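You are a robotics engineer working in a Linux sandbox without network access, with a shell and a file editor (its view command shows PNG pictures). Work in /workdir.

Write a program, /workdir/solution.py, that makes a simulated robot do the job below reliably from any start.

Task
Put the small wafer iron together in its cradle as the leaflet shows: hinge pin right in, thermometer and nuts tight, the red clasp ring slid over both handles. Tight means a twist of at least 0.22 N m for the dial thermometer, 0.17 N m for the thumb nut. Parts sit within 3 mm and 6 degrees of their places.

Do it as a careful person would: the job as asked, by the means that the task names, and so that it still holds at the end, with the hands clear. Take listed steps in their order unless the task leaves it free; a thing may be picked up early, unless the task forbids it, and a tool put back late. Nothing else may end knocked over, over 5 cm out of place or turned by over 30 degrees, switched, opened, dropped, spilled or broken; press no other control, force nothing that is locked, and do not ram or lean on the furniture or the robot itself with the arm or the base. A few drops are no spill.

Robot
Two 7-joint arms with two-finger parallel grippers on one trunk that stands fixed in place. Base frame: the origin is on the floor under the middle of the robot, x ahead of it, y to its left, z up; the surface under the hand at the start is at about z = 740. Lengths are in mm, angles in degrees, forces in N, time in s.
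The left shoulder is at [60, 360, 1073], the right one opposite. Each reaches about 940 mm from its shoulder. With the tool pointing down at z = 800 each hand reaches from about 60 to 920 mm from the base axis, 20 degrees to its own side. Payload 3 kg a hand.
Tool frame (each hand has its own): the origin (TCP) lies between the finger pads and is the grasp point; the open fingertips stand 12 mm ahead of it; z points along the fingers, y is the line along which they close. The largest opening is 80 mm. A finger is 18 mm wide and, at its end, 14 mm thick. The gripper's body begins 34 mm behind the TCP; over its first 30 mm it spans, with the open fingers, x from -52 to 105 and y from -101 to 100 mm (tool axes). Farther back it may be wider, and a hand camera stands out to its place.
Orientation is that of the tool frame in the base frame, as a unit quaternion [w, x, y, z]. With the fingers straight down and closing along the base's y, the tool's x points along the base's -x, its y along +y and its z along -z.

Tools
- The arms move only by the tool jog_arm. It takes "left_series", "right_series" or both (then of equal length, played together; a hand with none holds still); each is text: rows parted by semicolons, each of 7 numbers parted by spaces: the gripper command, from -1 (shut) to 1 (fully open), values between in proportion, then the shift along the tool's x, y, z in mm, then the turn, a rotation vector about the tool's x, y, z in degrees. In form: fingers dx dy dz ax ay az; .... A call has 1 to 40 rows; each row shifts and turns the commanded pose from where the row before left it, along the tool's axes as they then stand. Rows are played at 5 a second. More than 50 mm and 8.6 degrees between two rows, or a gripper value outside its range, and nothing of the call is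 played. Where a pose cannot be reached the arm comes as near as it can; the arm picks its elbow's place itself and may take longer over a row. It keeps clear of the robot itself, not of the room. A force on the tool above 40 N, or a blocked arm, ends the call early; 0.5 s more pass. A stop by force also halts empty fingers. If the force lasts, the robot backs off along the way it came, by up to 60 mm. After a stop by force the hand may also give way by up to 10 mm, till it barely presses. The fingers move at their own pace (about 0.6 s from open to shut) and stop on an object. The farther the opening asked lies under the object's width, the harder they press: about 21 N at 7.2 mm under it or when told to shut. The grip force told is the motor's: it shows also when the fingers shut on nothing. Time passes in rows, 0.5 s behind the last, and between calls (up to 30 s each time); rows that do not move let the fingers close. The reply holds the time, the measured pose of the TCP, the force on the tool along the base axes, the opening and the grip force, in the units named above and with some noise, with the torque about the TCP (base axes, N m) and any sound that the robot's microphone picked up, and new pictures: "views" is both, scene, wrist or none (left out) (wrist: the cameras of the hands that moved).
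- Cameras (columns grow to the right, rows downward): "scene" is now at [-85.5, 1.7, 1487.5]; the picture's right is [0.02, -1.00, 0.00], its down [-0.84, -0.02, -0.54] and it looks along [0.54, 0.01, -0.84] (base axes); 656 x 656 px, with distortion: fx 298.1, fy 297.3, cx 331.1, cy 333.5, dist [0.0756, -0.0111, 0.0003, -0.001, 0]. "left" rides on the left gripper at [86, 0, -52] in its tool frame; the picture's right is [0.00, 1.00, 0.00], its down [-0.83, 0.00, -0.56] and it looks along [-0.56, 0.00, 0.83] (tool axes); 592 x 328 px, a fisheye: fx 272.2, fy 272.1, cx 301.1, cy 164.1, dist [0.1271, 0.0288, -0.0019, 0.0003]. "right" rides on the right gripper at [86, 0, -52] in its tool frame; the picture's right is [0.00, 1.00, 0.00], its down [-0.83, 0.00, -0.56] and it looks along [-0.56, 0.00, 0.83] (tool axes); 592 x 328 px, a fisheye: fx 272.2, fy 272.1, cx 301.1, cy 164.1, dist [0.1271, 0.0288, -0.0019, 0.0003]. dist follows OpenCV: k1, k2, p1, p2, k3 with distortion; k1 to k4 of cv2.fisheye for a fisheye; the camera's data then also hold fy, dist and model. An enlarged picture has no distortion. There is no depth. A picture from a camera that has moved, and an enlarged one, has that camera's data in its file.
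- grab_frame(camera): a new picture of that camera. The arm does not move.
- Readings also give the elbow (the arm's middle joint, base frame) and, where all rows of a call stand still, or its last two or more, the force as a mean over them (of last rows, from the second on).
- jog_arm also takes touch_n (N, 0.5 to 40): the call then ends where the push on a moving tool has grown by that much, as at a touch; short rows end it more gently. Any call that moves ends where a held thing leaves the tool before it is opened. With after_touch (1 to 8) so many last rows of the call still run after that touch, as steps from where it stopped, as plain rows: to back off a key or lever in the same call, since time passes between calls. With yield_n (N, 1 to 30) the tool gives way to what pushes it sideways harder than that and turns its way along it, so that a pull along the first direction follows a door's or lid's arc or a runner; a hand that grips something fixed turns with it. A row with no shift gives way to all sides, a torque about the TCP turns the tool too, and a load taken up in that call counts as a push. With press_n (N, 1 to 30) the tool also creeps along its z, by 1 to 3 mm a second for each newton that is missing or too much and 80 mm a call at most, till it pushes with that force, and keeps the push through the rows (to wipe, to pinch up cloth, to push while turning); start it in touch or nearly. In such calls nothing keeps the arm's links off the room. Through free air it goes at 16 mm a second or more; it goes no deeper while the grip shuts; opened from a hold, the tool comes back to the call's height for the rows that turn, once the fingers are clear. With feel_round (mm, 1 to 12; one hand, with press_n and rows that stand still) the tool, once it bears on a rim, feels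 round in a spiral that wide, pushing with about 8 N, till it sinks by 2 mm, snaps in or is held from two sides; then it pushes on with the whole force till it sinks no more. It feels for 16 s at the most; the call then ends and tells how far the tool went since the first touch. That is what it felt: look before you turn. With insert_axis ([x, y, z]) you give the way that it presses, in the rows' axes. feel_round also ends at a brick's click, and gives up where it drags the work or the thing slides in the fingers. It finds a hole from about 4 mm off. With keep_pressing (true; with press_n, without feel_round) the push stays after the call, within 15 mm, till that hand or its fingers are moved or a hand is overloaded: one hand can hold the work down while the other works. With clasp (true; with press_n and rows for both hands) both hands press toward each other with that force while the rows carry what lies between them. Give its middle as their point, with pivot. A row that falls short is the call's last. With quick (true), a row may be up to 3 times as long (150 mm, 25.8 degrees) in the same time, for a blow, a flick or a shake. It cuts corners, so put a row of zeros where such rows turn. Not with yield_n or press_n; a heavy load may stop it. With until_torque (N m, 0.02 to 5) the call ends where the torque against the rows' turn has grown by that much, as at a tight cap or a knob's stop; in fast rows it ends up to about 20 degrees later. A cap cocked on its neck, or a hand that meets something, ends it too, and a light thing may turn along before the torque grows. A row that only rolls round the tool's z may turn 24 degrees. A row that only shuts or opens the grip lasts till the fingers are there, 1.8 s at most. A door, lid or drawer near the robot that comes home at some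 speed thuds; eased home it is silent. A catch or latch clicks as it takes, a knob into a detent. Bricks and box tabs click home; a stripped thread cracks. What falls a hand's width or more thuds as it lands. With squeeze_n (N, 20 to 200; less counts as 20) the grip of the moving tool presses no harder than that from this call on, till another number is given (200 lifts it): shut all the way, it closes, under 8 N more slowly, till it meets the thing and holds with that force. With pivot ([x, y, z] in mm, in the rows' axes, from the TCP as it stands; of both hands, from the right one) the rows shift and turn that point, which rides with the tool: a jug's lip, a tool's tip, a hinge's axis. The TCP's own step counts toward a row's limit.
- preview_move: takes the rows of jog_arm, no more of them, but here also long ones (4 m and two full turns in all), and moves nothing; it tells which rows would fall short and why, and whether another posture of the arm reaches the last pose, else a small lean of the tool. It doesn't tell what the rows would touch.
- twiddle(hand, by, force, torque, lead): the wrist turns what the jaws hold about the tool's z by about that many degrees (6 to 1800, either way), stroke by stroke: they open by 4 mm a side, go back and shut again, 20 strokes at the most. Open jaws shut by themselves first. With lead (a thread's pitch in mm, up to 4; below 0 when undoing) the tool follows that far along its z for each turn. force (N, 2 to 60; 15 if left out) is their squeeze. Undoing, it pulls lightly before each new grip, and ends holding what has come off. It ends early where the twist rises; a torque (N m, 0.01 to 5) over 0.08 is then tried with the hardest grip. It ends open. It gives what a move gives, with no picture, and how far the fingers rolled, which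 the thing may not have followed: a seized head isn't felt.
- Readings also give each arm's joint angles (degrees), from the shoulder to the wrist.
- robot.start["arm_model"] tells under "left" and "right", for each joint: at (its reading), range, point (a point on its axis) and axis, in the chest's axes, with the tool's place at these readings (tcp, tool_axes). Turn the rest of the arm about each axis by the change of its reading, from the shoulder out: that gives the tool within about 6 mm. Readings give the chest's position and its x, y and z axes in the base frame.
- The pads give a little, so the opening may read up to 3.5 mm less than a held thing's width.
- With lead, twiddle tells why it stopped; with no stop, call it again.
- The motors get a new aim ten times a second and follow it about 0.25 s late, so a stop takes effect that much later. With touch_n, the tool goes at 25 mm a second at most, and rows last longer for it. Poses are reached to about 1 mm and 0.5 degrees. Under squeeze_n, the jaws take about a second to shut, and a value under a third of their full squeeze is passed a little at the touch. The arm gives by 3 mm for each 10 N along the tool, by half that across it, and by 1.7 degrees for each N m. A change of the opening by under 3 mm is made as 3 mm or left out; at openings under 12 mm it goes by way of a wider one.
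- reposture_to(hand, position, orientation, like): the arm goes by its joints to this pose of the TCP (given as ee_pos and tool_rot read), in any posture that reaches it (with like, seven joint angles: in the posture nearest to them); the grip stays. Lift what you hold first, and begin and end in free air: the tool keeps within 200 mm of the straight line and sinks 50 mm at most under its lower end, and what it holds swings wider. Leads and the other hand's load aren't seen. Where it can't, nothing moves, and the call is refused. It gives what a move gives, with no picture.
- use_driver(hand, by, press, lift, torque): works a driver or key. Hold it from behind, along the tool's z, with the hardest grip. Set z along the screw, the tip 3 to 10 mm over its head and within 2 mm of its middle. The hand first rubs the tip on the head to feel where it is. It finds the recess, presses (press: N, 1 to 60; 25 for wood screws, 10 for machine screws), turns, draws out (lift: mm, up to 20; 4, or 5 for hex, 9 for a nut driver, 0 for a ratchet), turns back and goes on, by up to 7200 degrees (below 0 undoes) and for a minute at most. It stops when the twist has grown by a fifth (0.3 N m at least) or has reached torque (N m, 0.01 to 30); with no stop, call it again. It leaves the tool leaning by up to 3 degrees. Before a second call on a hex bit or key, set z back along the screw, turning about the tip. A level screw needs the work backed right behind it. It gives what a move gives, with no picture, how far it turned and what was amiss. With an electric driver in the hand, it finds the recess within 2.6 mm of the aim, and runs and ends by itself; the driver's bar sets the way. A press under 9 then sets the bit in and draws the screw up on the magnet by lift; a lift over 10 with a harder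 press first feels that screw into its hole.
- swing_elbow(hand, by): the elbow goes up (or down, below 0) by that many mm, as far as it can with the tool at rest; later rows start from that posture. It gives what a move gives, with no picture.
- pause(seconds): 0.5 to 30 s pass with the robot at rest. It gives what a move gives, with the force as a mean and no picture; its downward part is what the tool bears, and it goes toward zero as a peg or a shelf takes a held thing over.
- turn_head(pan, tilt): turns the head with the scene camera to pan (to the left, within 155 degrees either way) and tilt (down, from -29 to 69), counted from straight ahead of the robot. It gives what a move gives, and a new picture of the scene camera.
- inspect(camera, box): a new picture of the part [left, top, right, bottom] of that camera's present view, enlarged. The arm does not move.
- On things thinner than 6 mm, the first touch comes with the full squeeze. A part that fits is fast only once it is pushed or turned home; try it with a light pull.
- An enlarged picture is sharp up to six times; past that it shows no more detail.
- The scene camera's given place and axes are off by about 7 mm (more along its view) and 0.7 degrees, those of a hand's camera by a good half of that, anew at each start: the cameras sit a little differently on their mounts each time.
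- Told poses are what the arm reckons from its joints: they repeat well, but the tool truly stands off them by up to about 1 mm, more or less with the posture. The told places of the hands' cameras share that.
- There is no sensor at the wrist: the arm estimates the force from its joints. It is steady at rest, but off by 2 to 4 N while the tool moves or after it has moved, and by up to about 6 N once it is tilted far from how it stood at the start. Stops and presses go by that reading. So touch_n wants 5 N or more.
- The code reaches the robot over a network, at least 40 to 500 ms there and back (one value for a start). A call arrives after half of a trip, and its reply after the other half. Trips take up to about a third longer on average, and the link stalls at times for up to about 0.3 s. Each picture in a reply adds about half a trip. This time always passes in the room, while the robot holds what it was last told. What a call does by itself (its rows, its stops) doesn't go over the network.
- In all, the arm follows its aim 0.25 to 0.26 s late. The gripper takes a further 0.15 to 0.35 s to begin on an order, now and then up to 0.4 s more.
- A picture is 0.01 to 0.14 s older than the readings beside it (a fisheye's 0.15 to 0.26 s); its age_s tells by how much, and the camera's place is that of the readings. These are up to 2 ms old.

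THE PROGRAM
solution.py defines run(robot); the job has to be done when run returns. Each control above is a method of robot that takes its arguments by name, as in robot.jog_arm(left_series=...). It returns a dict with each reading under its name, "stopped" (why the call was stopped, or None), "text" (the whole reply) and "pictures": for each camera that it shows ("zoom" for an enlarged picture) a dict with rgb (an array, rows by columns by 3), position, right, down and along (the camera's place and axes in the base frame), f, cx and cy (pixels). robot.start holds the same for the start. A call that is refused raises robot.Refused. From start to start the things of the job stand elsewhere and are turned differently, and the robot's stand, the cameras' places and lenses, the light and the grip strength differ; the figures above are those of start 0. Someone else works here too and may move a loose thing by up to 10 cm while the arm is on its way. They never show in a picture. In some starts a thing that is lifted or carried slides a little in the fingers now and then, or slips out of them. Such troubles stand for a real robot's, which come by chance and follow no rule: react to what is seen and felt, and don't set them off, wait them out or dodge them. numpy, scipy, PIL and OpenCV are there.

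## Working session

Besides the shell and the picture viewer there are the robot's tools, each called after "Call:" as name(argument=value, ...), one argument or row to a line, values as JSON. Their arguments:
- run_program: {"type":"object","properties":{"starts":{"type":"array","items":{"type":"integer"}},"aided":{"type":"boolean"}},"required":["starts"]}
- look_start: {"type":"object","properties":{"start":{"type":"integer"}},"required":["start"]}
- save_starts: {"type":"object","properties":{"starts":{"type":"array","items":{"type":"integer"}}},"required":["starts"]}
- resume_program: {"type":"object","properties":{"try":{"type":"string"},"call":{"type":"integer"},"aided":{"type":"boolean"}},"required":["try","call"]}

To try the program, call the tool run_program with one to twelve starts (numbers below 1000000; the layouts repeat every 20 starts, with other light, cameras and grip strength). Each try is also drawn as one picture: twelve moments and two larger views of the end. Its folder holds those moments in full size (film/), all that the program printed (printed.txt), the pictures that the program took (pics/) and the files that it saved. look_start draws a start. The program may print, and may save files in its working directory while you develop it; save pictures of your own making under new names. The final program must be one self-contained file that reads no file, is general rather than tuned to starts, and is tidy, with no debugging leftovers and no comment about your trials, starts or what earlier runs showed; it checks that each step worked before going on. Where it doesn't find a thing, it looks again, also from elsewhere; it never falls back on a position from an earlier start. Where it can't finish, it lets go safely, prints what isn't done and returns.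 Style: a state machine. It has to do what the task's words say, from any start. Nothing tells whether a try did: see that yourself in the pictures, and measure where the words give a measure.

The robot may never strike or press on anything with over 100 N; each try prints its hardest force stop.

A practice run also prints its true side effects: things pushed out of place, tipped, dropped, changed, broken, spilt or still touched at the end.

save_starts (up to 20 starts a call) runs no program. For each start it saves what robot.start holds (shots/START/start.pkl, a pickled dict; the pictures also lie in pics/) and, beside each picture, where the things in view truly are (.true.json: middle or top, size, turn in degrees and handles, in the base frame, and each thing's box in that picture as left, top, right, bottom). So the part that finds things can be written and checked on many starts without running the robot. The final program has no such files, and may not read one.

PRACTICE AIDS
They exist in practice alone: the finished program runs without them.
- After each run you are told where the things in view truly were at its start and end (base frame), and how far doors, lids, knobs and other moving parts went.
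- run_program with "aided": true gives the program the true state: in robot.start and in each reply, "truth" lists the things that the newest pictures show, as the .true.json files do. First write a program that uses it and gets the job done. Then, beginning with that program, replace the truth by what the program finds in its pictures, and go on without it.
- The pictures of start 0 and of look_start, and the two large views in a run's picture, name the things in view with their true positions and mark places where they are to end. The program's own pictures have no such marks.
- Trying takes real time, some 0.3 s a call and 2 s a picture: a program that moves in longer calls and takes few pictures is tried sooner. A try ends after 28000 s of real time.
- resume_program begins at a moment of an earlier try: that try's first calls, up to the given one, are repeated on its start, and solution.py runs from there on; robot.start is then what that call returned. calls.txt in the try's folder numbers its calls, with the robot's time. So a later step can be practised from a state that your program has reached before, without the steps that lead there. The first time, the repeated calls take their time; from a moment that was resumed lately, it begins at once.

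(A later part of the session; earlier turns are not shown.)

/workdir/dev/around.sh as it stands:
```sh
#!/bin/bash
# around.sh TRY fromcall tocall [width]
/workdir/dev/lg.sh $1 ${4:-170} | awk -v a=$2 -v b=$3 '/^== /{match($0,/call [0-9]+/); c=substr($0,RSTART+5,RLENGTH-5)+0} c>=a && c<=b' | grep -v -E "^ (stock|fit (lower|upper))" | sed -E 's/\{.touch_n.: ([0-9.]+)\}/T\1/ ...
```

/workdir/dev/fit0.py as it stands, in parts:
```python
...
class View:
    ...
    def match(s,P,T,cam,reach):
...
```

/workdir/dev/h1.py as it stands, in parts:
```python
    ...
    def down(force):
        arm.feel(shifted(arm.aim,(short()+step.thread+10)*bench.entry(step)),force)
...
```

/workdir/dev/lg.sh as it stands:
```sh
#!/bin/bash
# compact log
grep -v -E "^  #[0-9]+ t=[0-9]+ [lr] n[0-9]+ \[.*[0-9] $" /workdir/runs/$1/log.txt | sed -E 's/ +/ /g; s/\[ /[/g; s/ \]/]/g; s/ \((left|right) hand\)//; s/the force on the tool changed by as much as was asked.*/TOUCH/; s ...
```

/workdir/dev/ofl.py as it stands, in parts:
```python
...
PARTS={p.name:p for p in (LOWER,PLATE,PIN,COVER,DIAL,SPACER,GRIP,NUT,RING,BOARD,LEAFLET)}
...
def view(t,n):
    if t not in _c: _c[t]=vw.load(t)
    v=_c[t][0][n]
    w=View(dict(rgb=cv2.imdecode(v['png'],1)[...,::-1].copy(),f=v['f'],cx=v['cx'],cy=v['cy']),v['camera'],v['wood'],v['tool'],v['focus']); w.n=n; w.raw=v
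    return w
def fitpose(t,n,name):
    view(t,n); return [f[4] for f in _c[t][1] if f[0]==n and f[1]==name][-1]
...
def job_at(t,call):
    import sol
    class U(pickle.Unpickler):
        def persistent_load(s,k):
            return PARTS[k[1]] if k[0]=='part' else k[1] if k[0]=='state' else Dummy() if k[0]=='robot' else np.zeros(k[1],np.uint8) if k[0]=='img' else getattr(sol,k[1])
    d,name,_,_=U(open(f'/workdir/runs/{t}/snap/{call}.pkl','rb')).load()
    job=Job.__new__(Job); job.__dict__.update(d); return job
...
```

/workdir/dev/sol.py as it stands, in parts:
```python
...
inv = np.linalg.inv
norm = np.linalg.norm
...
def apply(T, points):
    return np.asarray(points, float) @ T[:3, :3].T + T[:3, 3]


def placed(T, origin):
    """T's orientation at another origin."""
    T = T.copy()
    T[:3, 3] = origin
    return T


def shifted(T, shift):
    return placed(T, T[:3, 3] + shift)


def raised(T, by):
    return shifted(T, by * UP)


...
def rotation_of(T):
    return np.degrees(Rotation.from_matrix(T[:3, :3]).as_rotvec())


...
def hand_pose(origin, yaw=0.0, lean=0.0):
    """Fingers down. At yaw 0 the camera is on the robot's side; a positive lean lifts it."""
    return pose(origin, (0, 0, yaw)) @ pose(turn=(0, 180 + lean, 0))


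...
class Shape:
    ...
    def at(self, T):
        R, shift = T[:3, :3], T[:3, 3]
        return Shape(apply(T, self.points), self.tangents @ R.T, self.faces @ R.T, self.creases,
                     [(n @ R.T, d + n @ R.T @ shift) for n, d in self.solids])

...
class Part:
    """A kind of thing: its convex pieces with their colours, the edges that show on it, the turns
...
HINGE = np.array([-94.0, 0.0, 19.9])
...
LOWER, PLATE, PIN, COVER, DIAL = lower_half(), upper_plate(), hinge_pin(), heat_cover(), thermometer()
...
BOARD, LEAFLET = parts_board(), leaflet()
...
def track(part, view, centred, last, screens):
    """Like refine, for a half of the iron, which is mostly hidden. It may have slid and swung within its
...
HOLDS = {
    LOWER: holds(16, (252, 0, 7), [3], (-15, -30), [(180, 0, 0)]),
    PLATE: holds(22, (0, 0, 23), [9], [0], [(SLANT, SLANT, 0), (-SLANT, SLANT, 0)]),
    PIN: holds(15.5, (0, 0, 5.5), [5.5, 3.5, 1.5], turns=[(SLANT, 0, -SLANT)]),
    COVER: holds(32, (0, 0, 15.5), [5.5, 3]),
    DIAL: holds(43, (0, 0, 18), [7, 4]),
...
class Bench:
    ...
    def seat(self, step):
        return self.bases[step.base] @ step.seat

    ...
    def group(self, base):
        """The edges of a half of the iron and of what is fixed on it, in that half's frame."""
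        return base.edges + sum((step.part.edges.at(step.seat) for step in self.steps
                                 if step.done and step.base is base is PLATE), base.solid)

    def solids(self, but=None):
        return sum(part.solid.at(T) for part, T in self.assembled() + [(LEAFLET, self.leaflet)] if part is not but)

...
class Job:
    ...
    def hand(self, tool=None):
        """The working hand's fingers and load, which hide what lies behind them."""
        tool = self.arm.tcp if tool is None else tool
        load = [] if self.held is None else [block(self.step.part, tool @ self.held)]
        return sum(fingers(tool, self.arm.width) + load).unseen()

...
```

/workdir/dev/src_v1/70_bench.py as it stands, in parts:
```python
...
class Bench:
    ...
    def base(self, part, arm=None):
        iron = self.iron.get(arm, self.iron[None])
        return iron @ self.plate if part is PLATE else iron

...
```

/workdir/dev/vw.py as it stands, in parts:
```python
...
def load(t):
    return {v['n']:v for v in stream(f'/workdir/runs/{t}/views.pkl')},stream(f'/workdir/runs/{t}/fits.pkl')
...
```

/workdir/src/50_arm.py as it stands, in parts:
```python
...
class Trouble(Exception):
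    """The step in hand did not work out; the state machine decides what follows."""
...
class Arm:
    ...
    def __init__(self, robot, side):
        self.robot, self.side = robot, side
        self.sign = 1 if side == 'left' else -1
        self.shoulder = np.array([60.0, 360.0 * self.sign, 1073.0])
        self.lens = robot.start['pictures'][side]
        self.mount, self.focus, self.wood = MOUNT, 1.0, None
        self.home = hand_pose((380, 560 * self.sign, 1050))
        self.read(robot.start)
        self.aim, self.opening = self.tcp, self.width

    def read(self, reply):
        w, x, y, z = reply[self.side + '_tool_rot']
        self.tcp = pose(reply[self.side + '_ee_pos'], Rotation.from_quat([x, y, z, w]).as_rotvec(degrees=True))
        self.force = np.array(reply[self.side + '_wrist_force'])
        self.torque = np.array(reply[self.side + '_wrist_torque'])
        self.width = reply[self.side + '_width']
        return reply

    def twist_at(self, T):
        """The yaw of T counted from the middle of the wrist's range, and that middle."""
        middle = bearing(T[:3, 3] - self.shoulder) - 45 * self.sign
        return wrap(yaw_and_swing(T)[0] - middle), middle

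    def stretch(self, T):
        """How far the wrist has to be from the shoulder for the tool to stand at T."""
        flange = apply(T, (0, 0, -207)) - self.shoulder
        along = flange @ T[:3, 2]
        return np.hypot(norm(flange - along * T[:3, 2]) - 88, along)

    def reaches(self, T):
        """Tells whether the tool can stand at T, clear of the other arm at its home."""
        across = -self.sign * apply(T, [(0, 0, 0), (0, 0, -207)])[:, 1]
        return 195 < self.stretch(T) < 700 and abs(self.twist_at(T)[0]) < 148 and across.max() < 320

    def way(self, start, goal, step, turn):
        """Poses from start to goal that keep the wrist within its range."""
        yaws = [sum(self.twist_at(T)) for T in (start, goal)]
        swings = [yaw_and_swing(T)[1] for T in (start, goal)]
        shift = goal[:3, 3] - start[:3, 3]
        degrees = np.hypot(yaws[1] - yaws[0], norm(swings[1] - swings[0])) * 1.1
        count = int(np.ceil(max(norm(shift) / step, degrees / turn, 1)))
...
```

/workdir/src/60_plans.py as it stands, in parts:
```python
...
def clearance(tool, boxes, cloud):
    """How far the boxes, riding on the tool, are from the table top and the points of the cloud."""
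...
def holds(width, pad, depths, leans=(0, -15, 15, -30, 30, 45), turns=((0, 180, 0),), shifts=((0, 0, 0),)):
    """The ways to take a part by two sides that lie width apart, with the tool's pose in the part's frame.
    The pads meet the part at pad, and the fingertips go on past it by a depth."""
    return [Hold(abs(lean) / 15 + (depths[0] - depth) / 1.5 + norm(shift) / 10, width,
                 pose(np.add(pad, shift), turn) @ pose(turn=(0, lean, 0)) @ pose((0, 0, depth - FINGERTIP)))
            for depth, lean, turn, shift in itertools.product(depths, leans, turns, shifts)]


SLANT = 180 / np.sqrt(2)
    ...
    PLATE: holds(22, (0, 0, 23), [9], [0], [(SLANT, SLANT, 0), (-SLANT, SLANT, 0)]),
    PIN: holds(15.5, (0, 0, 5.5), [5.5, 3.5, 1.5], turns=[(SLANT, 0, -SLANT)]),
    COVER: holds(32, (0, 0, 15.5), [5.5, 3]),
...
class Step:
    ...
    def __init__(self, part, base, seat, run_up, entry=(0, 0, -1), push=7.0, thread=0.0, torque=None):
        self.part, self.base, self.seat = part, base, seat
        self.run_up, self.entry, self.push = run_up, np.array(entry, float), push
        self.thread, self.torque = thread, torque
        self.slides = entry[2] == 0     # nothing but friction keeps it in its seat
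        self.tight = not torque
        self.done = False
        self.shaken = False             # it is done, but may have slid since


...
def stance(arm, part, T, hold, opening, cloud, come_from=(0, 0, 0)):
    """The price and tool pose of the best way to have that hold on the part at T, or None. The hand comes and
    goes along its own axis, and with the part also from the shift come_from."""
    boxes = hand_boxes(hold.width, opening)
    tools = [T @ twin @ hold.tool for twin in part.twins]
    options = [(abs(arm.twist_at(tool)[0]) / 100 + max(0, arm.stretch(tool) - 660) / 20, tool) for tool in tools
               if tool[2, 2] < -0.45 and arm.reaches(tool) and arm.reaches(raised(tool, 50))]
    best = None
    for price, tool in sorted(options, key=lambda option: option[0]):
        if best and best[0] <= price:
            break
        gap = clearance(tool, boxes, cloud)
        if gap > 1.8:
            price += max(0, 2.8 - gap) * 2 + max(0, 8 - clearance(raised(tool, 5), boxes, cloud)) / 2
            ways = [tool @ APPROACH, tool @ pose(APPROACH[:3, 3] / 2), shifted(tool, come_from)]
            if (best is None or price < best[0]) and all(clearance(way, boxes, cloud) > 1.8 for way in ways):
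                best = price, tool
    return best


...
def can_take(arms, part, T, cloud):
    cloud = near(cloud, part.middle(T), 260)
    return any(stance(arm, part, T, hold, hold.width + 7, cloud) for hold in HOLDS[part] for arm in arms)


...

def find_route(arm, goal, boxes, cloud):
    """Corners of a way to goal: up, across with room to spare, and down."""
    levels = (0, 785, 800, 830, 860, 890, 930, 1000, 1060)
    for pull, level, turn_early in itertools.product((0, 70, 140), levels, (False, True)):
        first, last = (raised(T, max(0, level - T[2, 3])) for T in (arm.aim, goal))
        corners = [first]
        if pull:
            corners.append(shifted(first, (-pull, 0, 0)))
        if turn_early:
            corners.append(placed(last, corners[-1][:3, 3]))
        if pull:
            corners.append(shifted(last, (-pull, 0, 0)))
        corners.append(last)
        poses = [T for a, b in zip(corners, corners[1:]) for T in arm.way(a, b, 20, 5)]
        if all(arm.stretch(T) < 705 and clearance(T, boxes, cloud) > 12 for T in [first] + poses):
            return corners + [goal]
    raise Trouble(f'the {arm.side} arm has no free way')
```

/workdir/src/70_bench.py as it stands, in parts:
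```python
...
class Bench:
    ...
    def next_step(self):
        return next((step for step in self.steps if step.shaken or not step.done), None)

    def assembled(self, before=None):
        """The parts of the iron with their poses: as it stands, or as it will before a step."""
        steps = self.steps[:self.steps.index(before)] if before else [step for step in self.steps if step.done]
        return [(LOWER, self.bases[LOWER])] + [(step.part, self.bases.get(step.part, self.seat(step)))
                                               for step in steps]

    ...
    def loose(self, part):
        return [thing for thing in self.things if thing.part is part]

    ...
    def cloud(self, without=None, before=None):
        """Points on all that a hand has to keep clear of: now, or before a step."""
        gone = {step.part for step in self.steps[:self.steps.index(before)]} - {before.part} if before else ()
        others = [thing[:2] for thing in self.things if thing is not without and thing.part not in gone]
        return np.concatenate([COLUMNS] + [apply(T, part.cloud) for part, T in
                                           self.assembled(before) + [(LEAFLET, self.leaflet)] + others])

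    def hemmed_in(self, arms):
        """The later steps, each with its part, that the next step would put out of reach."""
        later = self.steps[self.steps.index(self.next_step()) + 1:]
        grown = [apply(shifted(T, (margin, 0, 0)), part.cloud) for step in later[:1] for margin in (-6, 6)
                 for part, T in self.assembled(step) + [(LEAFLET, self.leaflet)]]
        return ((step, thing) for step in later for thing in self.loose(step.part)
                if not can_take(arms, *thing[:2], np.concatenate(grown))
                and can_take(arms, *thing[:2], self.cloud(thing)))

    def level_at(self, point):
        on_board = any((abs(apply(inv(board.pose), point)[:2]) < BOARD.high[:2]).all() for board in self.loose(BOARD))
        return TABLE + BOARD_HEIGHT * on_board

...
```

```bash
cd /workdir && cat > dev/m11.py <<'EOF'
from ofl import *
import re,os,sys
def cases(t):
    out=[];call=0;state=''
    for l in open(f'/workdir/runs/{t}/log.txt'):
        m=re.match(r'== (\w+).*\(call (\d+)\)',l)
        if m: call=int(m[2]); state=m[1]
        m=re.match(r'\s+track (.*) \[(\d+)\].* ([\d.]+) [\d.]+s',l)
        if m: out.append((call,state,m[1],int(m[2]),float(m[3])))
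    return out
for t in sys.argv[1:]:
    snaps=sorted(int(f[:-4]) for f in os.listdir(f'/workdir/runs/{t}/snap'))
    first=job_at(t,snaps[1]).bench.bases
    print(t)
    for call,state,name,n,old in cases(t):
        job=job_at(t,call); b=job.bench; b.centred=dict(first); base=PARTS[name]
        v=view(t,n); job.arm.tcp=v.tool
        if job.step is None: continue
        part=job.step.part
        if state=='check': job.held=None; job.arm.width=HOLDS[part][0].width+6; scr=job.hand()+part.solid.at(b.seat(job.step)); job.step.done=False
        else: scr=job.hand()
        t0=time.time()
        T,m=track(Part(base.name,[(b.group(base),'black')]),v,b.centred[base],b.bases[base],scr+b.solids(but=base))
        O=fitpose(t,n,'T'+name); q=(145,0,0) if base is PLATE else HINGE
        d=apply(T,q)-apply(O,q)
        flag='  <<<<' if norm(d)>0.8 or m<0.45 else ''
        if flag or '-v' in os.environ.get('V',''): print(f'  {state:6s}{part.name:12s} {name:11s} v{n} old {old:.2f} new {m:.2f} diff {d.round(1)} off {(apply(T,q)-apply(b.centred[base],q)).round(1)} {time.time()-t0:.1f}s{flag}')
EOF
cd dev && V=-v python3 m11.py 029_start40 029_start42
```

```text
029_start40
  carry upper plate  lower half  v22 old 0.88 new 0.87 diff [-0. -0. -0.] off [ 0.9 -0.3 -0.1] 0.2s
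  check upper plate  lower half  v23 old 0.71 new 0.73 diff [-0.2 -0.2  0. ] off [ 0.3 -0.2 -0.2] 0.2s
  carry hinge pin    lower half  v29 old 0.61 new 0.58 diff [-0.7  0.   0.2] off [-0.9  0.9  0.1] 0.1s
  check hinge pin    lower half  v30 old 0.73 new 0.74 diff [-0.  -0.   0.1] off [ 2.9  0.7 -0. ] 0.2s
  carry heat cover   upper plate v41 old 0.86 new 0.87 diff [-2.4 -0.   0.1] off [-1.  -0.6  0.1] 0.3s  <<<<
  check heat cover   upper plate v42 old 0.77 new 0.76 diff [ 0. -0. -0.] off [-0.1  0.  -0.1] 0.3s
  carry thermometer  upper plate v48 old 0.75 new 0.74 diff [ 0.2  0.  -0. ] off [-0.1 -1.6  0. ] 0.3s
  check thermometer  upper plate v49 old 0.54 new 0.58 diff [9.4 0.2 0. ] off [ 9.1 -1.4  0. ] 0.3s  <<<<
  check hinge pin    lower half  v50 old 0.49 new 0.53 diff [-0.2  0.2  0. ] off [-1.  -1.2 -0.2] 0.2s
  carry spacer       upper plate v56 old 0.82 new 0.91 diff [ 0.   0.5 -0.5] off [ 6.5 -0.1 -0.3] 0.3s
  check spacer       upper plate v57 old 0.87 new 0.89 diff [-0.  -0.1  0. ] off [ 6.6 -0.9  0.1] 0.3s
  carry spacer       upper plate v63 old 0.87 new 0.88 diff [ 0.1  0.  -0.1] off [ 6.9 -0.2 -0.2] 0.3s
  check spacer       upper plate v64 old 0.93 new 0.79 diff [ 0.6  0.  -0. ] off [ 7.3  0.2 -0.2] 0.3s
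  carry handle grip  upper plate v70 old 0.66 new 0.67 diff [0.1 0.  0.1] off [7.2 0.5 0.1] 0.4s
  check handle grip  upper plate v71 old 0.53 new 0.56 diff [ 0.1  0.1 -0.2] off [ 6.9 -0.5 -0.3] 0.4s
  carry thumb nut    upper plate v77 old 0.70 new 0.62 diff [-0.2 -0.   0.1] off [ 7.3 -0.3 -0.1] 0.4s
  check thumb nut    upper plate v78 old 0.68 new 0.72 diff [0.  0.3 0.4] off [4.3 0.  0.4] 0.4s
  check thumb nut    upper plate v80 old 0.67 new 0.67 diff [-0.1 -0.   0.2] off [ 0.5 -0.3  0.1] 0.4s
  carry thumb nut    upper plate v83 old 0.29 new 0.33 diff [0.1 0.5 0.1] off [-8.6 -0.7  0. ] 0.4s  <<<<
  check hinge pin    lower half  v84 old 0.50 new 0.58 diff [ 0.1 -0.4  0.1] off [-0.  -2.  -0.1] 0.2s
  carry thumb nut    upper plate v102 old 0.46 new 0.47 diff [-0.6  0.1  0.1] off [-11.8  -1.2   0.2] 0.3s
  check thumb nut    upper plate v103 old 0.47 new 0.61 diff [-0.1 -0.1  0.2] off [-7.6  0.5  0.3] 0.4s
  check thumb nut    upper plate v105 old 0.60 new 0.68 diff [ 0.1 -0.3  0.1] off [-7.6 -1.2  0.2] 0.4s
  carry thumb nut    upper plate v108 old 0.64 new 0.58 diff [ 0.1 -0.  -0.2] off [-7.9  0.5 -0.2] 0.4s
  check thumb nut    upper plate v109 old 0.47 new 0.52 diff [ 0.1  0.3 -0.2] off [-7.3 -0.7 -0.2] 0.4s
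  check thumb nut    upper plate v111 old 0.77 new 0.79 diff [ 0. -0. -0.] off [-8.1  0.4 -0.1] 0.4s
  check thumb nut    upper plate v113 old 0.64 new 0.66 diff [-0.  -0.1  0.1] off [-7.8 -0.9  0. ] 0.4s
029_start42
  carry upper plate  lower half  v22 old 0.76 new 0.78 diff [-0.  -0.  -0.1] off [ 0.3  0.4 -0.4] 0.2s
  check upper plate  lower half  v23 old 0.65 new 0.65 diff [-0.1 -0.1  0.1] off [-0.1  0.6 -0.3] 0.2s
  carry hinge pin    lower half  v34 old 0.57 new 0.53 diff [-1.   0.1  0.3] off [-2.7 -0.5 -0.2] 0.1s  <<<<
  check hinge pin    lower half  v35 old 0.39 new 0.60 diff [5.2 2.7 0.5] off [2.3 0.7 0. ] 0.2s  <<<<
```

```bash
cd /workdir/dev && python3 m11.py 029_start41 029_start43 029_start44 029_start45 029_start46 029_start47 029_start48 029_start49 029_start50 029_start51 2>&1 | cut -c1-150
```

```text
029_start41
  check upper plate  lower half  v23 old 0.57 new 0.68 diff [-0.5 -0.5  0.4] off [ 0.1 -0.3 -0.1] 0.2s  <<<<
  carry hinge pin    lower half  v29 old 0.55 new 0.52 diff [-1.5  0.1  0.4] off [-0.7  1.1 -0.1] 0.1s  <<<<
  check hinge pin    lower half  v30 old 0.61 new 0.58 diff [-0.7  0.2  0.5] off [ 0.9  0.9 -0.1] 0.2s  <<<<
  carry heat cover   upper plate v36 old 0.82 new 0.83 diff [-0.8  0.   0.2] off [ 1.9  1.6 -0.2] 0.3s  <<<<
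  carry thermometer  upper plate v43 old 0.71 new 0.73 diff [-1.  0.  0.] off [ 1.4  1.7 -0. ] 0.4s  <<<<
  check thermometer  upper plate v44 old 0.52 new 0.56 diff [ 1.9 -0.1  0.3] off [8.  0.5 0.3] 0.3s  <<<<
029_start43
  check upper plate  lower half  v23 old 0.50 new 0.60 diff [-1.  -0.1 -0.4] off [ 1.6 -0.5 -0.4] 0.2s  <<<<
  carry heat cover   upper plate v36 old 0.84 new 0.83 diff [-3.1  0.  -0.1] off [-1.7 -0.4 -0.2] 0.3s  <<<<
  check heat cover   upper plate v37 old 0.73 new 0.71 diff [ 0.1 -0.9  0. ] off [ 0.8 -0.9 -0.1] 0.3s  <<<<
  carry thermometer  upper plate v43 old 0.69 new 0.70 diff [7.2 0.1 0.1] off [ 7.7 -0.8  0.1] 0.3s  <<<<
  carry thumb nut    upper plate v72 old 0.68 new 0.73 diff [-0.1 -0.8  0.1] off [1.7 0.7 0.1] 0.4s  <<<<
  line_uphinge pin    upper plate v85 old 0.73 new 0.74 diff [ 0.3  1.  -0.5] off [-0.8  0.8 -0.1] 0.4s  <<<<
  line_uphinge pin    lower half  v85 old 0.60 new 0.48 diff [ 3.7 -0.1  0. ] off [2.2 1.1 0. ] 0.2s  <<<<
029_start44
029_start45
Traceback (most recent call last):
  File "/workdir/dev/m11.py", line 13, in <module>
    first=job_at(t,snaps[1]).bench.bases
          ^^^^^^^^^^^^^^^^^^^^^^^^^^^^^^
AttributeError: 'NoneType' object has no attribute 'bases'
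```

```bash
cd /workdir/dev && sed -i 's/first=job_at(t,snaps\[1\]).bench.bases/first=next((j.bench.bases for s in snaps[1:] for j in [job_at(t,s)] if j.bench and j.bench.things),None)/' m11.py && python3 m11.py 029_start45 029_start46 029_start47 029_start48 029_start49 029_start50 029_start51 2>&1 | cut -c1-150; dev=/workdir/dev; ./lg.sh 029_start43 200 | tail -42
```

```text
029_start45
029_start46
029_start47
029_start48
  carry heat cover   upper plate v48 old 0.71 new 0.87 diff [-2.4 -0.1 -0.7] off [ 1.3 -0.8 -0.6] 0.3s  <<<<
  carry spacer       upper plate v64 old 0.74 new 0.84 diff [ 0.6  0.  -0.6] off [ 6.7  1.5 -0.2] 0.3s  <<<<
  carry thumb nut    upper plate v85 old 0.56 new 0.63 diff [ 0.   0.8 -0.4] off [ 6.9  1.3 -0.1] 0.4s  <<<<
  check thumb nut    upper plate v96 old 0.72 new 0.55 diff [ 1.7 -0.2 -0.2] off [-7.5  0.6 -0.1] 0.4s  <<<<
  line_uphinge pin    upper plate v98 old 0.53 new 0.59 diff [ 0.   1.5 -0.2] off [-8.2  0.5 -0.3] 0.5s  <<<<
  line_uphinge pin    upper plate v99 old 0.46 new 0.57 diff [-0.6  1.6 -0. ] off [-1.2  0.4 -0.2] 0.5s  <<<<
  line_uphinge pin    lower half  v99 old 0.56 new 0.48 diff [ 1.6  0.2 -0. ] off [3.4 1.1 0. ] 0.2s  <<<<
  carry clasp ring   upper plate v114 old 0.54 new 0.58 diff [-0.3 -1.3  0.1] off [-0.8 -0.7 -0.2] 0.5s  <<<<
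  check clasp ring   upper plate v115 old 0.52 new 0.53 diff [ 0.1 -1.7 -0. ] off [-0.7  1.4 -0.5] 0.5s  <<<<
  check clasp ring   upper plate v117 old 0.65 new 0.64 diff [-0.4 -0.7  0.3] off [-2.   1.2  0.2] 0.4s  <<<<
029_start49
  carry hinge pin    lower half  v29 old 0.55 new 0.50 diff [-1.8  0.3  0.3] off [-3.6  1.2 -0.1] 0.1s  <<<<
  check hinge pin    lower half  v30 old 0.65 new 0.64 diff [-0.7  0.1  0.3] off [ 0.2  1.2 -0.1] 0.2s  <<<<
  carry heat cover   upper plate v36 old 0.75 new 0.70 diff [-1.1  0.  -0.2] off [-1.2  0.5 -0.4] 0.2s  <<<<
  check heat cover   upper plate v37 old 0.57 new 0.58 diff [ 2.8 -0.  -0. ] off [ 0.6  1.2 -0.4] 0.3s  <<<<
  carry thermometer  upper plate v43 old 0.59 new 0.58 diff [ 2.5 -0.1  0.1] off [ 2.  -1.2  0. ] 0.4s  <<<<
029_start50
  carry hinge pin    lower half  v29 old 0.54 new 0.48 diff [ 1.4  0.2 -0.2] off [ 0.8  0.7 -0. ] 0.2s  <<<<
  carry heat cover   upper plate v36 old 0.84 new 0.85 diff [-2.6  0.1 -0.3] off [-0.1  0.7 -0.1] 0.3s  <<<<
  carry thermometer  upper plate v43 old 0.63 new 0.63 diff [-1.   0.  -0.1] off [-0.1 -0.5 -0.3] 0.4s  <<<<
  line_uphinge pin    upper plate v87 old 0.71 new 0.76 diff [ 0.6  0.5 -0.5] off [-0.4 -1.   0. ] 0.4s  <<<<
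029_start51
  carry hinge pin    lower half  v39 old 0.68 new 0.56 diff [-0.6 -0.3  0.6] off [-0.3 -0.3  0. ] 0.1s  <<<<
  check hinge pin    lower half  v40 old 0.59 new 0.54 diff [-1.   0.   0.5] off [ 1.6 -0.2 -0. ] 0.1s  <<<<
  check hinge pin    lower half  v42 old 0.56 new 0.50 diff [-0.1 -0.9  0.5] off [ 3.1 -0.9 -0.1] 0.2s  <<<<
 plan clasp ring 0.5s right 6.4 open 37.6 take [335. -261. 765.] yaw -167 sw [0. -15.] put [591. -172. 789.] yaw 90 sw [0. -15.]
== measure clasp ring (call 264)
 stock 86 0.3s parts board(427,-244 0.55) clasp ring(330,-262 0.61)
 plan clasp ring 0.5s right 6.4 open 37.6 take [335. -260. 765.] yaw -164 sw [0. -15.] put [591. -172. 789.] yaw 90 sw [0. -15.]
 best clasp ring [87, 88] [329. -262. 753.6] z [0.96 0.27 0.03] 0.87 of [0.86 0.86 0.86] 
== grasp clasp ring (call 270)
 fit clasp ring [89] [0.51 -0.41 -0.03 -0. 0. -0.16] 0.97
 #274 t=1023 r n13 {'touch_n': 8} [334.6 -261.3 765.1] err [-0.66 -0.47 0.18] [-0.4 0.1 0.1] F [-0.4 -0.7 0.4] w 38.0 0.0 
== carry clasp ring (call 276)
 gauge clasp ring [90] [0. 0.4 0.2] [0. 0.1 0.1] 0.89
 track upper plate [91] [-0.12 0.03 -0.11] [0.05 -0. 0.06] 0.77 0.3s
 fit upper plate [91] [0.03 0.24 0.01 -0. 0. 0.] 0.79
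== push clasp ring (call 282)
 #283 t=1047 r n32 {'touch_n': 15} [592.2 -171.2 789.6] err [0.23 -9.97 -0.21] [-0.4 0.4 -0.5] F [-0.6 -1.2 -0.1] w 23.2 34.2 stopped in row 31: TOUCH
== check clasp ring (call 285)
 track upper plate [92] [-0.63 1.55 0.03] [-0.01 -0. 0.2] 0.81 0.3s
 fit upper plate [92] [0.03 -0.1 0. 0. 0. -0.] 0.87
 best clasp ring [92] [591.5 -166. 777.7] z [0.01 -1. -0.02] 0.87 of [0.86 0.84 0.81] [1.6 0.4]
== choose clasp ring (call 286)
== review hinge pin (call 286)
== check hinge pin (call 287)
 track lower half [93] [2.4 -1.17 -0.04] [-0.01 0. 0.12] 0.49 0.2s
 fit lower half [93] [0. -0.01 -0. -0. 0. -0.] 0.51
 best hinge pin [93] [584.7 170.5 784.8] z [1. 0. 0.01] 0.82 of [0.82 0.51 0.47] [1.5 1.]
 plan hinge pin 0.9s left 4.7 open 29.5 take [555. 174. 791.] yaw 0 sw [30. -0.] put [557. 173. 791.] yaw 0 sw [30. 0.]
== grasp hinge pin (call 289)
 fit hinge pin [94] [-1.13 0.49 -0. 0. 0. 0.] 0.89
 #293 t=1072 l n13 {'touch_n': 8} [553.8 173.9 789.9] err [-0.32 -0.63 -0.85] [-0. 0.4 -0.6] F [0.8 -0.5 1.3] w 29.9 0.1 
== push hinge pin (call 294)
 #295 t=1076 l n9 {'touch_n': 14} [558.5 173.1 790.2] err [-8.08 -1.48 -0.55] [-0. 0.7 -1.] F [-0.1 -0.1 1.3] w 14.5 34.2 stopped in row 9: TOUCH
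== check hinge pin (call 297)
 track lower half [95] [2.98 -0.64 -0.01] [0.01 0. 0.19] 0.6 0.2s
 fit lower half [95] [-0.04 0.04 0. 0. 0. -0.] 0.63
 best hinge pin [95] [587.9 169.9 784.9] z [1. 0.01 0.] 0.87 of [0.86 0.86 0.44] [1. 1.]
== choose hinge pin (call 298)
== review clasp ring (call 298)
== check clasp ring (call 299)
 track upper plate [96] [0.04 -0.84 -0.01] [0.01 0.02 -0.22] 0.8 0.3s
 fit upper plate [96] [-0.12 0.02 -0. 0. 0. -0.] 0.73
 best clasp ring [96] [590.7 -166.2 777.8] z [0. -1. -0.] 0.91 of [0.81 0.79 0.53] [1. 0.2]
== choose clasp ring (call 301)
== finish (call 301)
```

```bash
cd /workdir && python3 - <<'EOF'
import json,glob,collections
d=collections.defaultdict(list)
for f in glob.glob('shots/*/pics/*.true.json'):
    for t in json.load(open(f))['things']:
        d[t['name']].append((t['centre'][0],t['centre'][1],t.get('foot_top_z',[0,0])[1]))
import numpy as np
for k,v in d.items():
    v=np.array(v); print(k,len(v),v.min(0).round(),v.max(0).round())
EOF
dev/around.sh 029_start49 130 175 200 | tail -30; dev/around.sh 029_start50 255 330 220 | tail -40
```

```text
upper baking plate 60 [334. -24. 791.] [550. 324. 791.]
hinge pin 60 [ 357. -317.  763.] [563. -45. 763.]
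heat cover 60 [556. 149. 762.] [851. 509. 762.]
handle grip 60 [ 333. -472.  754.] [908.  15. 754.]
clasp ring 60 [ 293. -549.  754.] [ 698. -252.  775.]
heat spacer 120 [ 339. -495.  750.] [805. 165. 760.]
dial thermometer 60 [ 486. -408.  764.] [ 852. -159.  764.]
thumb nut 120 [ 367. -554.  752.] [ 645. -153.  766.]
small iron lower half 60 [ 542. -105.  793.] [742.  95. 793.]
iron parts board 60 [ 362. -382.  753.] [ 562. -110.  753.]
take-home box lid flap 21 [ 502. -722.    0.] [ 602. -572.    0.]
leaflet 36 [ 747. -144. 1005.] [ 959.  150. 1005.]
pan support 33 [542. 527. 803.] [732. 677. 803.]
burner cap 6 [462. 535. 757.] [562. 585. 757.]
burner cup 3 [617. 605. 791.] [617. 605. 791.]
== survey hinge pin @131
!! trouble the right arm has no free way
== recover hinge pin @131
== survey hinge pin @133
!! trouble the right arm has no free way
== recover hinge pin @133
== survey hinge pin @135
!! trouble the right arm has no free way
== grasp clasp ring @284
 #285 t=1094 r n31 [375.8 -302.8 999.4] err [9.59 -0.58 209.79] [3.2 9.3 -28.2] F [0.7 2.7 -1.8] w 38.0 0.0 right hand out of reach, approached as far as the arm can: row 21 (row 21: joint 4 at its end (1 is at the shoul
!! trouble the right arm did not get through: out of reach
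== recover clasp ring @285
== search clasp ring @289
== choose clasp ring @291
 plan clasp ring 0.5s right 9.6 open 37.6 take [398. -305. 758.] yaw 176 sw [0. 45.] put [690. -179. 789.] yaw 90 sw [0. -45.]
== measure clasp ring @291
 plan clasp ring 0.5s right 9.6 open 37.6 take [398. -305. 758.] yaw 176 sw [0. 45.] put [690. -179. 789.] yaw 90 sw [0. -45.]
 best clasp ring [93, 94] [409. -305.5 746.4] z [-0. -0.01 1.] 0.95 of [0.95 0.95 0.95] 
== grasp clasp ring @297
 #298 t=1124 r n31 [375.2 -301.5 999.8] err [9.05 0.83 210.19] [2.7 8.9 -27.9] F [-0.9 1.1 -0.9] w 38.0 0.0 right hand out of reach, approached as far as the arm can: row 21 (row 21: joint 4 at its end (1 is at the shoul
!! trouble the right arm did not get through: out of reach
== recover clasp ring @298
== search clasp ring @302
== choose clasp ring @304
 plan clasp ring 0.5s right 9.6 open 37.6 take [398. -304. 758.] yaw 176 sw [0. 45.] put [690. -179. 789.] yaw 90 sw [0. -45.]
== measure clasp ring @304
 plan clasp ring 0.5s right 9.6 open 37.6 take [398. -305. 758.] yaw 176 sw [0. 45.] put [690. -179. 789.] yaw 90 sw [0. -45.]
 best clasp ring [97, 98] [409.1 -305.5 746.4] z [-0. -0. 1.] 0.96 of [0.96 0.96 0.96] 
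== grasp clasp ring @310
 #311 t=1155 r n31 [375. -303.2 1000.] err [8.78 -0.91 210.39] [3.1 8.9 -28.6] F [0.3 1. 0.1] w 38.0 0.0 right hand out of reach, approached as far as the arm can: row 21 (row 21: joint 4 at its end (1 is at the shoulder
!! trouble the right arm did not get through: out of reach
== recover clasp ring @311
== search clasp ring @315
== choose clasp ring @317
 plan clasp ring 0.5s right 9.6 open 37.6 take [398. -305. 758.] yaw 176 sw [0. 45.] put [690. -179. 789.] yaw 90 sw [0. -45.]
== measure clasp ring @317
 plan clasp ring 0.4s right 9.6 open 37.6 take [398. -305. 758.] yaw 176 sw [0. 45.] put [690. -179. 789.] yaw 90 sw [0. -45.]
 best clasp ring [101, 102] [409.1 -305.5 746.3] z [-0. -0.01 1.] 0.93 of [0.93 0.93 0.93] 
== grasp clasp ring @323
 #324 t=1185 r n31 [375.4 -302.2 999.7] err [9.14 0.06 210.09] [3. 9.1 -27.9] F [0.3 3.7 -0.1] w 38.0 0.0 right hand out of reach, approached as far as the arm can: row 21 (row 21: joint 4 at its end (1 is at the shoulde
!! trouble the right arm did not get through: out of reach
== recover clasp ring @324
== search clasp ring @328
== choose clasp ring @330
 plan clasp ring 0.4s right 9.6 open 37.6 take [398. -305. 758.] yaw 176 sw [0. 45.] put [690. -179. 789.] yaw 90 sw [0. -45.]
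== measure clasp ring @330
 plan clasp ring 0.4s right 9.6 open 37.6 take [398. -305. 758.] yaw 176 sw [0. 45.] put [690. -179. 789.] yaw 90 sw [0. -45.]
 best clasp ring [105, 106] [409.1 -305.5 746.5] z [-0. -0.01 1.] 0.95 of [0.95 0.95 0.95] 
```

View /workdir/start0/pics/000_scene.png

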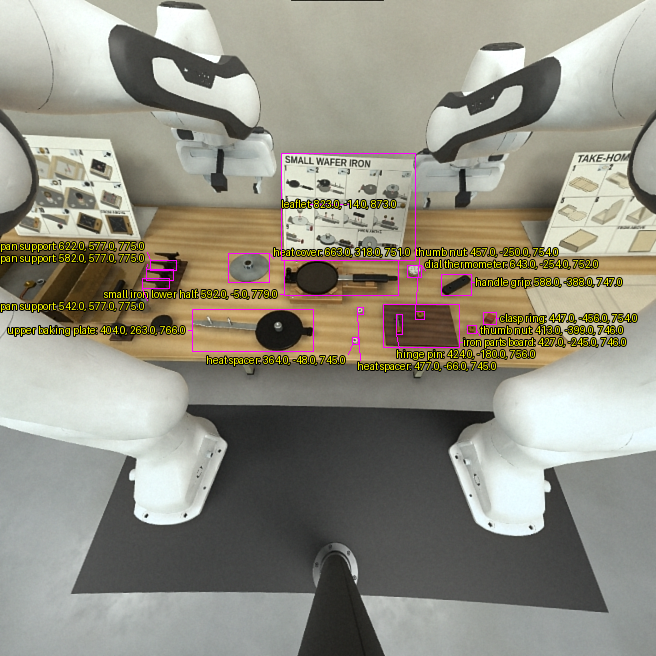

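```bash
cd /workdir && python3 - <<'EOF'
import re
def sub(path, old, new, count=1):
    s=open(path).read(); assert s.count(old)>=1, (path, old); s=s.replace(old,new,count); open(path,'w').write(s)

# ---- arm
p='src/50_arm.py'
sub(p,"self.home = hand_pose((380, 560 * self.sign, 1050))\n","self.home = hand_pose((300, 700 * self.sign, 1050))\n        self.mishaps = []   # tool poses at which something has gone wrong\n")
sub(p,'''        """Tells whether the tool can stand at T, clear of the other arm at its home."""
        across = -self.sign * apply(T, [(0, 0, 0), (0, 0, -207)])[:, 1]
        return 195 < self.stretch(T) < 700 and abs(self.twist_at(T)[0]) < 148 and across.max() < 320
''','''        return 195 < self.stretch(T) < 700 and abs(self.twist_at(T)[0]) < 148

    def unease(self, T):
        """What speaks against standing at T: a wrist near its end, a stretched arm, mishaps near it."""
        alike = [max(0, 1 - norm(rotation_of(inv(other) @ T)) / 40) for other in self.mishaps
                 if norm((other - T)[:3, 3]) < 25]
        return abs(self.twist_at(T)[0]) / 100 + max(0, self.stretch(T) - 660) / 20 + 2.5 * sum(alike)
''')

# ---- plans
p='src/60_plans.py'
sub(p,"PIN: holds(15.5, (0, 0, 5.5), [5.5, 3.5, 1.5], turns=[(SLANT, 0, -SLANT)]),","PIN: holds(15.5, (0, 0, 5.5), [5.5, 3.5, 1.5], (0, -15, 15, 30, 45), [(SLANT, 0, -SLANT)]),")
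sub(p,'''    options = [(abs(arm.twist_at(tool)[0]) / 100 + max(0, arm.stretch(tool) - 660) / 20, tool) for tool in tools
''','''    options = [(arm.unease(tool), tool) for tool in tools
''')
sub(p,'''        self.tight = not torque
''','''        self.tight = not torque
        self.turns = 0.0                # how far it has been screwed
''')
s=open(p).read(); i=s.index('def find_route')
s=s[:i]+'''def find_route(arm, goal, boxes, cloud):
    """Corners of a way to goal: up, across with room to spare, and down."""
    levels = (0, 785, 800, 830, 860, 890, 930, 1000, 1060)
    stretches = [arm.stretch(arm.aim), arm.stretch(goal)]
    least, most = min(190, *stretches) - 3, max(702, *stretches) + 3
    for margin, pull, level, turn_early in itertools.product((12, 4), (0, -70, 70, -140, 140), levels, (False, True)):
        first, last = (raised(T, max(0, level - T[2, 3])) for T in (arm.aim, goal))
        corners = [first]
        if pull:
            corners.append(shifted(first, (pull, 0, 0)))
        if turn_early:
            corners.append(placed(last, corners[-1][:3, 3]))
        if pull:
            corners.append(shifted(last, (pull, 0, 0)))
        corners.append(last)
        poses = [first] + [T for a, b in zip(corners, corners[1:]) for T in arm.way(a, b, 20, 5)]
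        if (all(least < arm.stretch(T) < most for T in poses)
                and all(clearance(T, boxes, cloud) > margin for T in poses)):
            return corners + [goal]
    raise Trouble(f'the {arm.side} arm has no free way')
'''
open(p,'w').write(s)

# ---- bench
p='src/70_bench.py'
s=open(p).read(); i=s.index('    def hemmed_in'); j=s.index('    def level_at')
s=s[:i]+'''    def hemmed_in(self, arms):
        """The later steps, each with its part, whose part is in reach now but may not be when its turn comes."""
        for step in self.steps[self.steps.index(self.next_step()) + 1:]:
            grown = np.concatenate([apply(shifted(T, (margin, 0, 0)), part.cloud) for margin in (-10, 10)
                                    for part, T in self.assembled(step) + [(LEAFLET, self.leaflet)]])
            for thing in self.loose(step.part):
                if not can_take(arms, *thing[:2], grown) and can_take(arms, *thing[:2], self.cloud(thing)):
                    yield step, thing

'''+s[j:]
open(p,'w').write(s)
EOF
dev/build.sh; dev/around.sh 029_start49 108 126 200 | tail -30; cd dev; time python3 p1.py 0 1 2 3 4 5 6 7 8 9
```

```text
== carry thermometer @111
 gauge thermometer [42] [-0. 0.3 0.7] [-0.1 -0. 0.1] 0.69
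 track upper plate [43] [0.71 -2.27 0.22] [-0.03 -0.01 0.36] 0.59 0.2s
== push thermometer @115
 #116 t=229 r n18 T7.0 [644.7 173.3 837.] err [-0.02 -0.05 13.51] [-0.1 -0.2 0.4] F [-0.1 -0.8 4.3] w 42.7 43.1 TOUCH
== tighten thermometer @116
 #119 t=302 twiddle {'hand': 'right', 'by': 1800, 'lead': 1.0, 'torque': 0.28600000000000003} | fingers rolled: 1040.0 | strokes: 7
 #120 t=354 twiddle {'hand': 'right', 'by': 764, 'lead': 1.0, 'torque': 0.28600000000000003} | fingers rolled: 405.0 | strokes: 5 | stopped: the twist at the wrist rose to the torque asked for
== check thermometer @122
 track upper plate [44] [-0.98 0.53 0.25] [0.05 -0.01 1.71] 0.58 0.2s
 best thermometer [44] [643.4 174.4 823.3] z [-0.01 0. 1.] 0.77 of [0.7 0.55 0.45] [0.7 0.5]
== choose thermometer @123
== review hinge pin @123
!! trouble the right arm has no free way
== recover hinge pin @123
0 plate:r2 pin:l4 cover:l2 therm:r0 space:r2 space:r2 grip:r1 nut:r0 nut:r0 ring:r6 [('r', (1.3)), ('r', (2.3))]
1 EARLY spacer r1 sw0 yaw15->[392. -44.] plate:r2(5s) pin:r3 cover:l2 therm:r1 space:r2 space:r2 grip:r1 nut:r0 nut:r0 ring:r6 [('r', (1.4)), ('r', (2.4))]
2 plate:l1 pin:l4 cover:l2 therm:r0 space:r2 space:l7 grip:r1 nut:r0 nut:r0 ring:r5 [('r', (1.3)), ('r', (2.3))]
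3 plate:l1 pin:l4 cover:l2 therm:r0 space:r2 space:r2 grip:r1 nut:r0 nut:r1 ring:r6 [('r', (1.3)), ('r', (2.3))]
4 plate:r2 pin:l4 cover:l2 therm:r0 space:r2 space:r2 grip:l0 nut:r0 nut:r0 ring:r6 [('r', (1.2)), ('r', (2.2))]
5 plate:l2 pin:l4 cover:l2out[30. 17.] therm:r1 space:r2 space:r2 grip:r6 nut:r0 nut:r0 ring:r6 [('r', (1.3)), ('r', (2.3))]
6 plate:l1 pin:l4 cover:l2 therm:r3 space:r3 space:r2 grip:r9 nut:r1 nut:r2 ring:r5 [('r', (1.3)), ('r', (2.3))]
7 plate:l2 pin:l4 cover:l2 therm:r3 space:r2 space:r2 grip:r1 nut:r0 nut:r0 ring:r6 [('r', (1.3)), ('r', (2.3))]
8 EARLY handle grip l3 sw0 yaw-14->[422. 486.] plate:l1(6s) pin:l4 cover:l2 therm:r0 space:r5(8s) space:r2 grip:l0 nut:l0 nut:r0 ring:r5 [('r', (1.1)), ('r', (2.1))]
9 plate:l1 pin:l4 cover:l2 therm:r1 space:r5(6s) space:r2 grip:r1 nut:l0 nut:r0 ring:r6 [('r', (1.2)), ('r', (2.2))]
real	1m45.927s
user	1m45.882s
sys	0m0.136s
```

```bash
cd /workdir/dev; time python3 p1.py 10 11 12 13 14 15 16 17 18 19
```

```text
10 plate:l1 pin:l4 cover:l2 therm:r1 space:r2 space:r2 grip:r1 nut:r0 nut:r0 ring:r10 [('r', (1.3)), ('r', (2.3))]
11 EARLY spacer r3 sw0 yaw15->[582.  16.] EARLY spacer r2 sw0 yaw0->[622.  76.] plate:r2(9s) pin:r7 cover:l4 therm:r1 space:r2 space:r2 grip:r1 nut:r0 nut:r2 ring:r10 [('r', (1.4)), ('r', (2.4))]
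12 plate:l2 pin:l4 cover:l2 therm:r0 space:r2 space:r7(7s) grip:r1 nut:r0 nut:r0 ring:r6 [('r', (1.4)), ('r', (2.4))]
13 plate:l1 pin:l4 cover:l2 therm:r1 space:l2 space:r2 grip:r1 nut:l0 nut:r0 ring:r6 [('r', (1.2)), ('r', (2.3))]
14 plate:r2 pin:r5 cover:l2out[9. 5.] therm:r0 space:r2 space:r2 grip:r1 nut:r0 nut:r0 ring:r6 [('r', (1.4)), ('r', (2.4))]
15 plate:l1 pin:l4 cover:l2 therm:r0 space:r2 space:r2 grip:r1 nut:r0 nut:r1 ring:r5 [('r', (1.3)), ('r', (2.3))]
16 plate:r1 pin:l4 cover:l2 therm:r0 space:r2 space:r2 grip:r1 nut:r0 nut:r0 ring:r6 [('r', (1.3)), ('r', (2.3))]
17 plate:l1 pin:l4 cover:l2 therm:r0 space:r2 space:l2 grip:r1 nut:r0 nut:r0 ring:r6 [('r', (1.2)), ('r', (2.2))]
18 EARLY spacer r1 sw0 yaw30->[522. -14.] plate:l1(5s) pin:l4 cover:l2 therm:r1 space:r2 space:r2 grip:r1 nut:r0 nut:r0 ring:r6 [('r', (1.2)), ('r', (2.2))]
19 plate:l2 pin:r4 cover:l2 therm:r0 space:r5(5s) space:r2 grip:r1 nut:r0 nut:r0 ring:r6 [('r', (1.4)), ('r', (2.4))]
real	1m44.537s
user	1m44.468s
sys	0m0.160s
```

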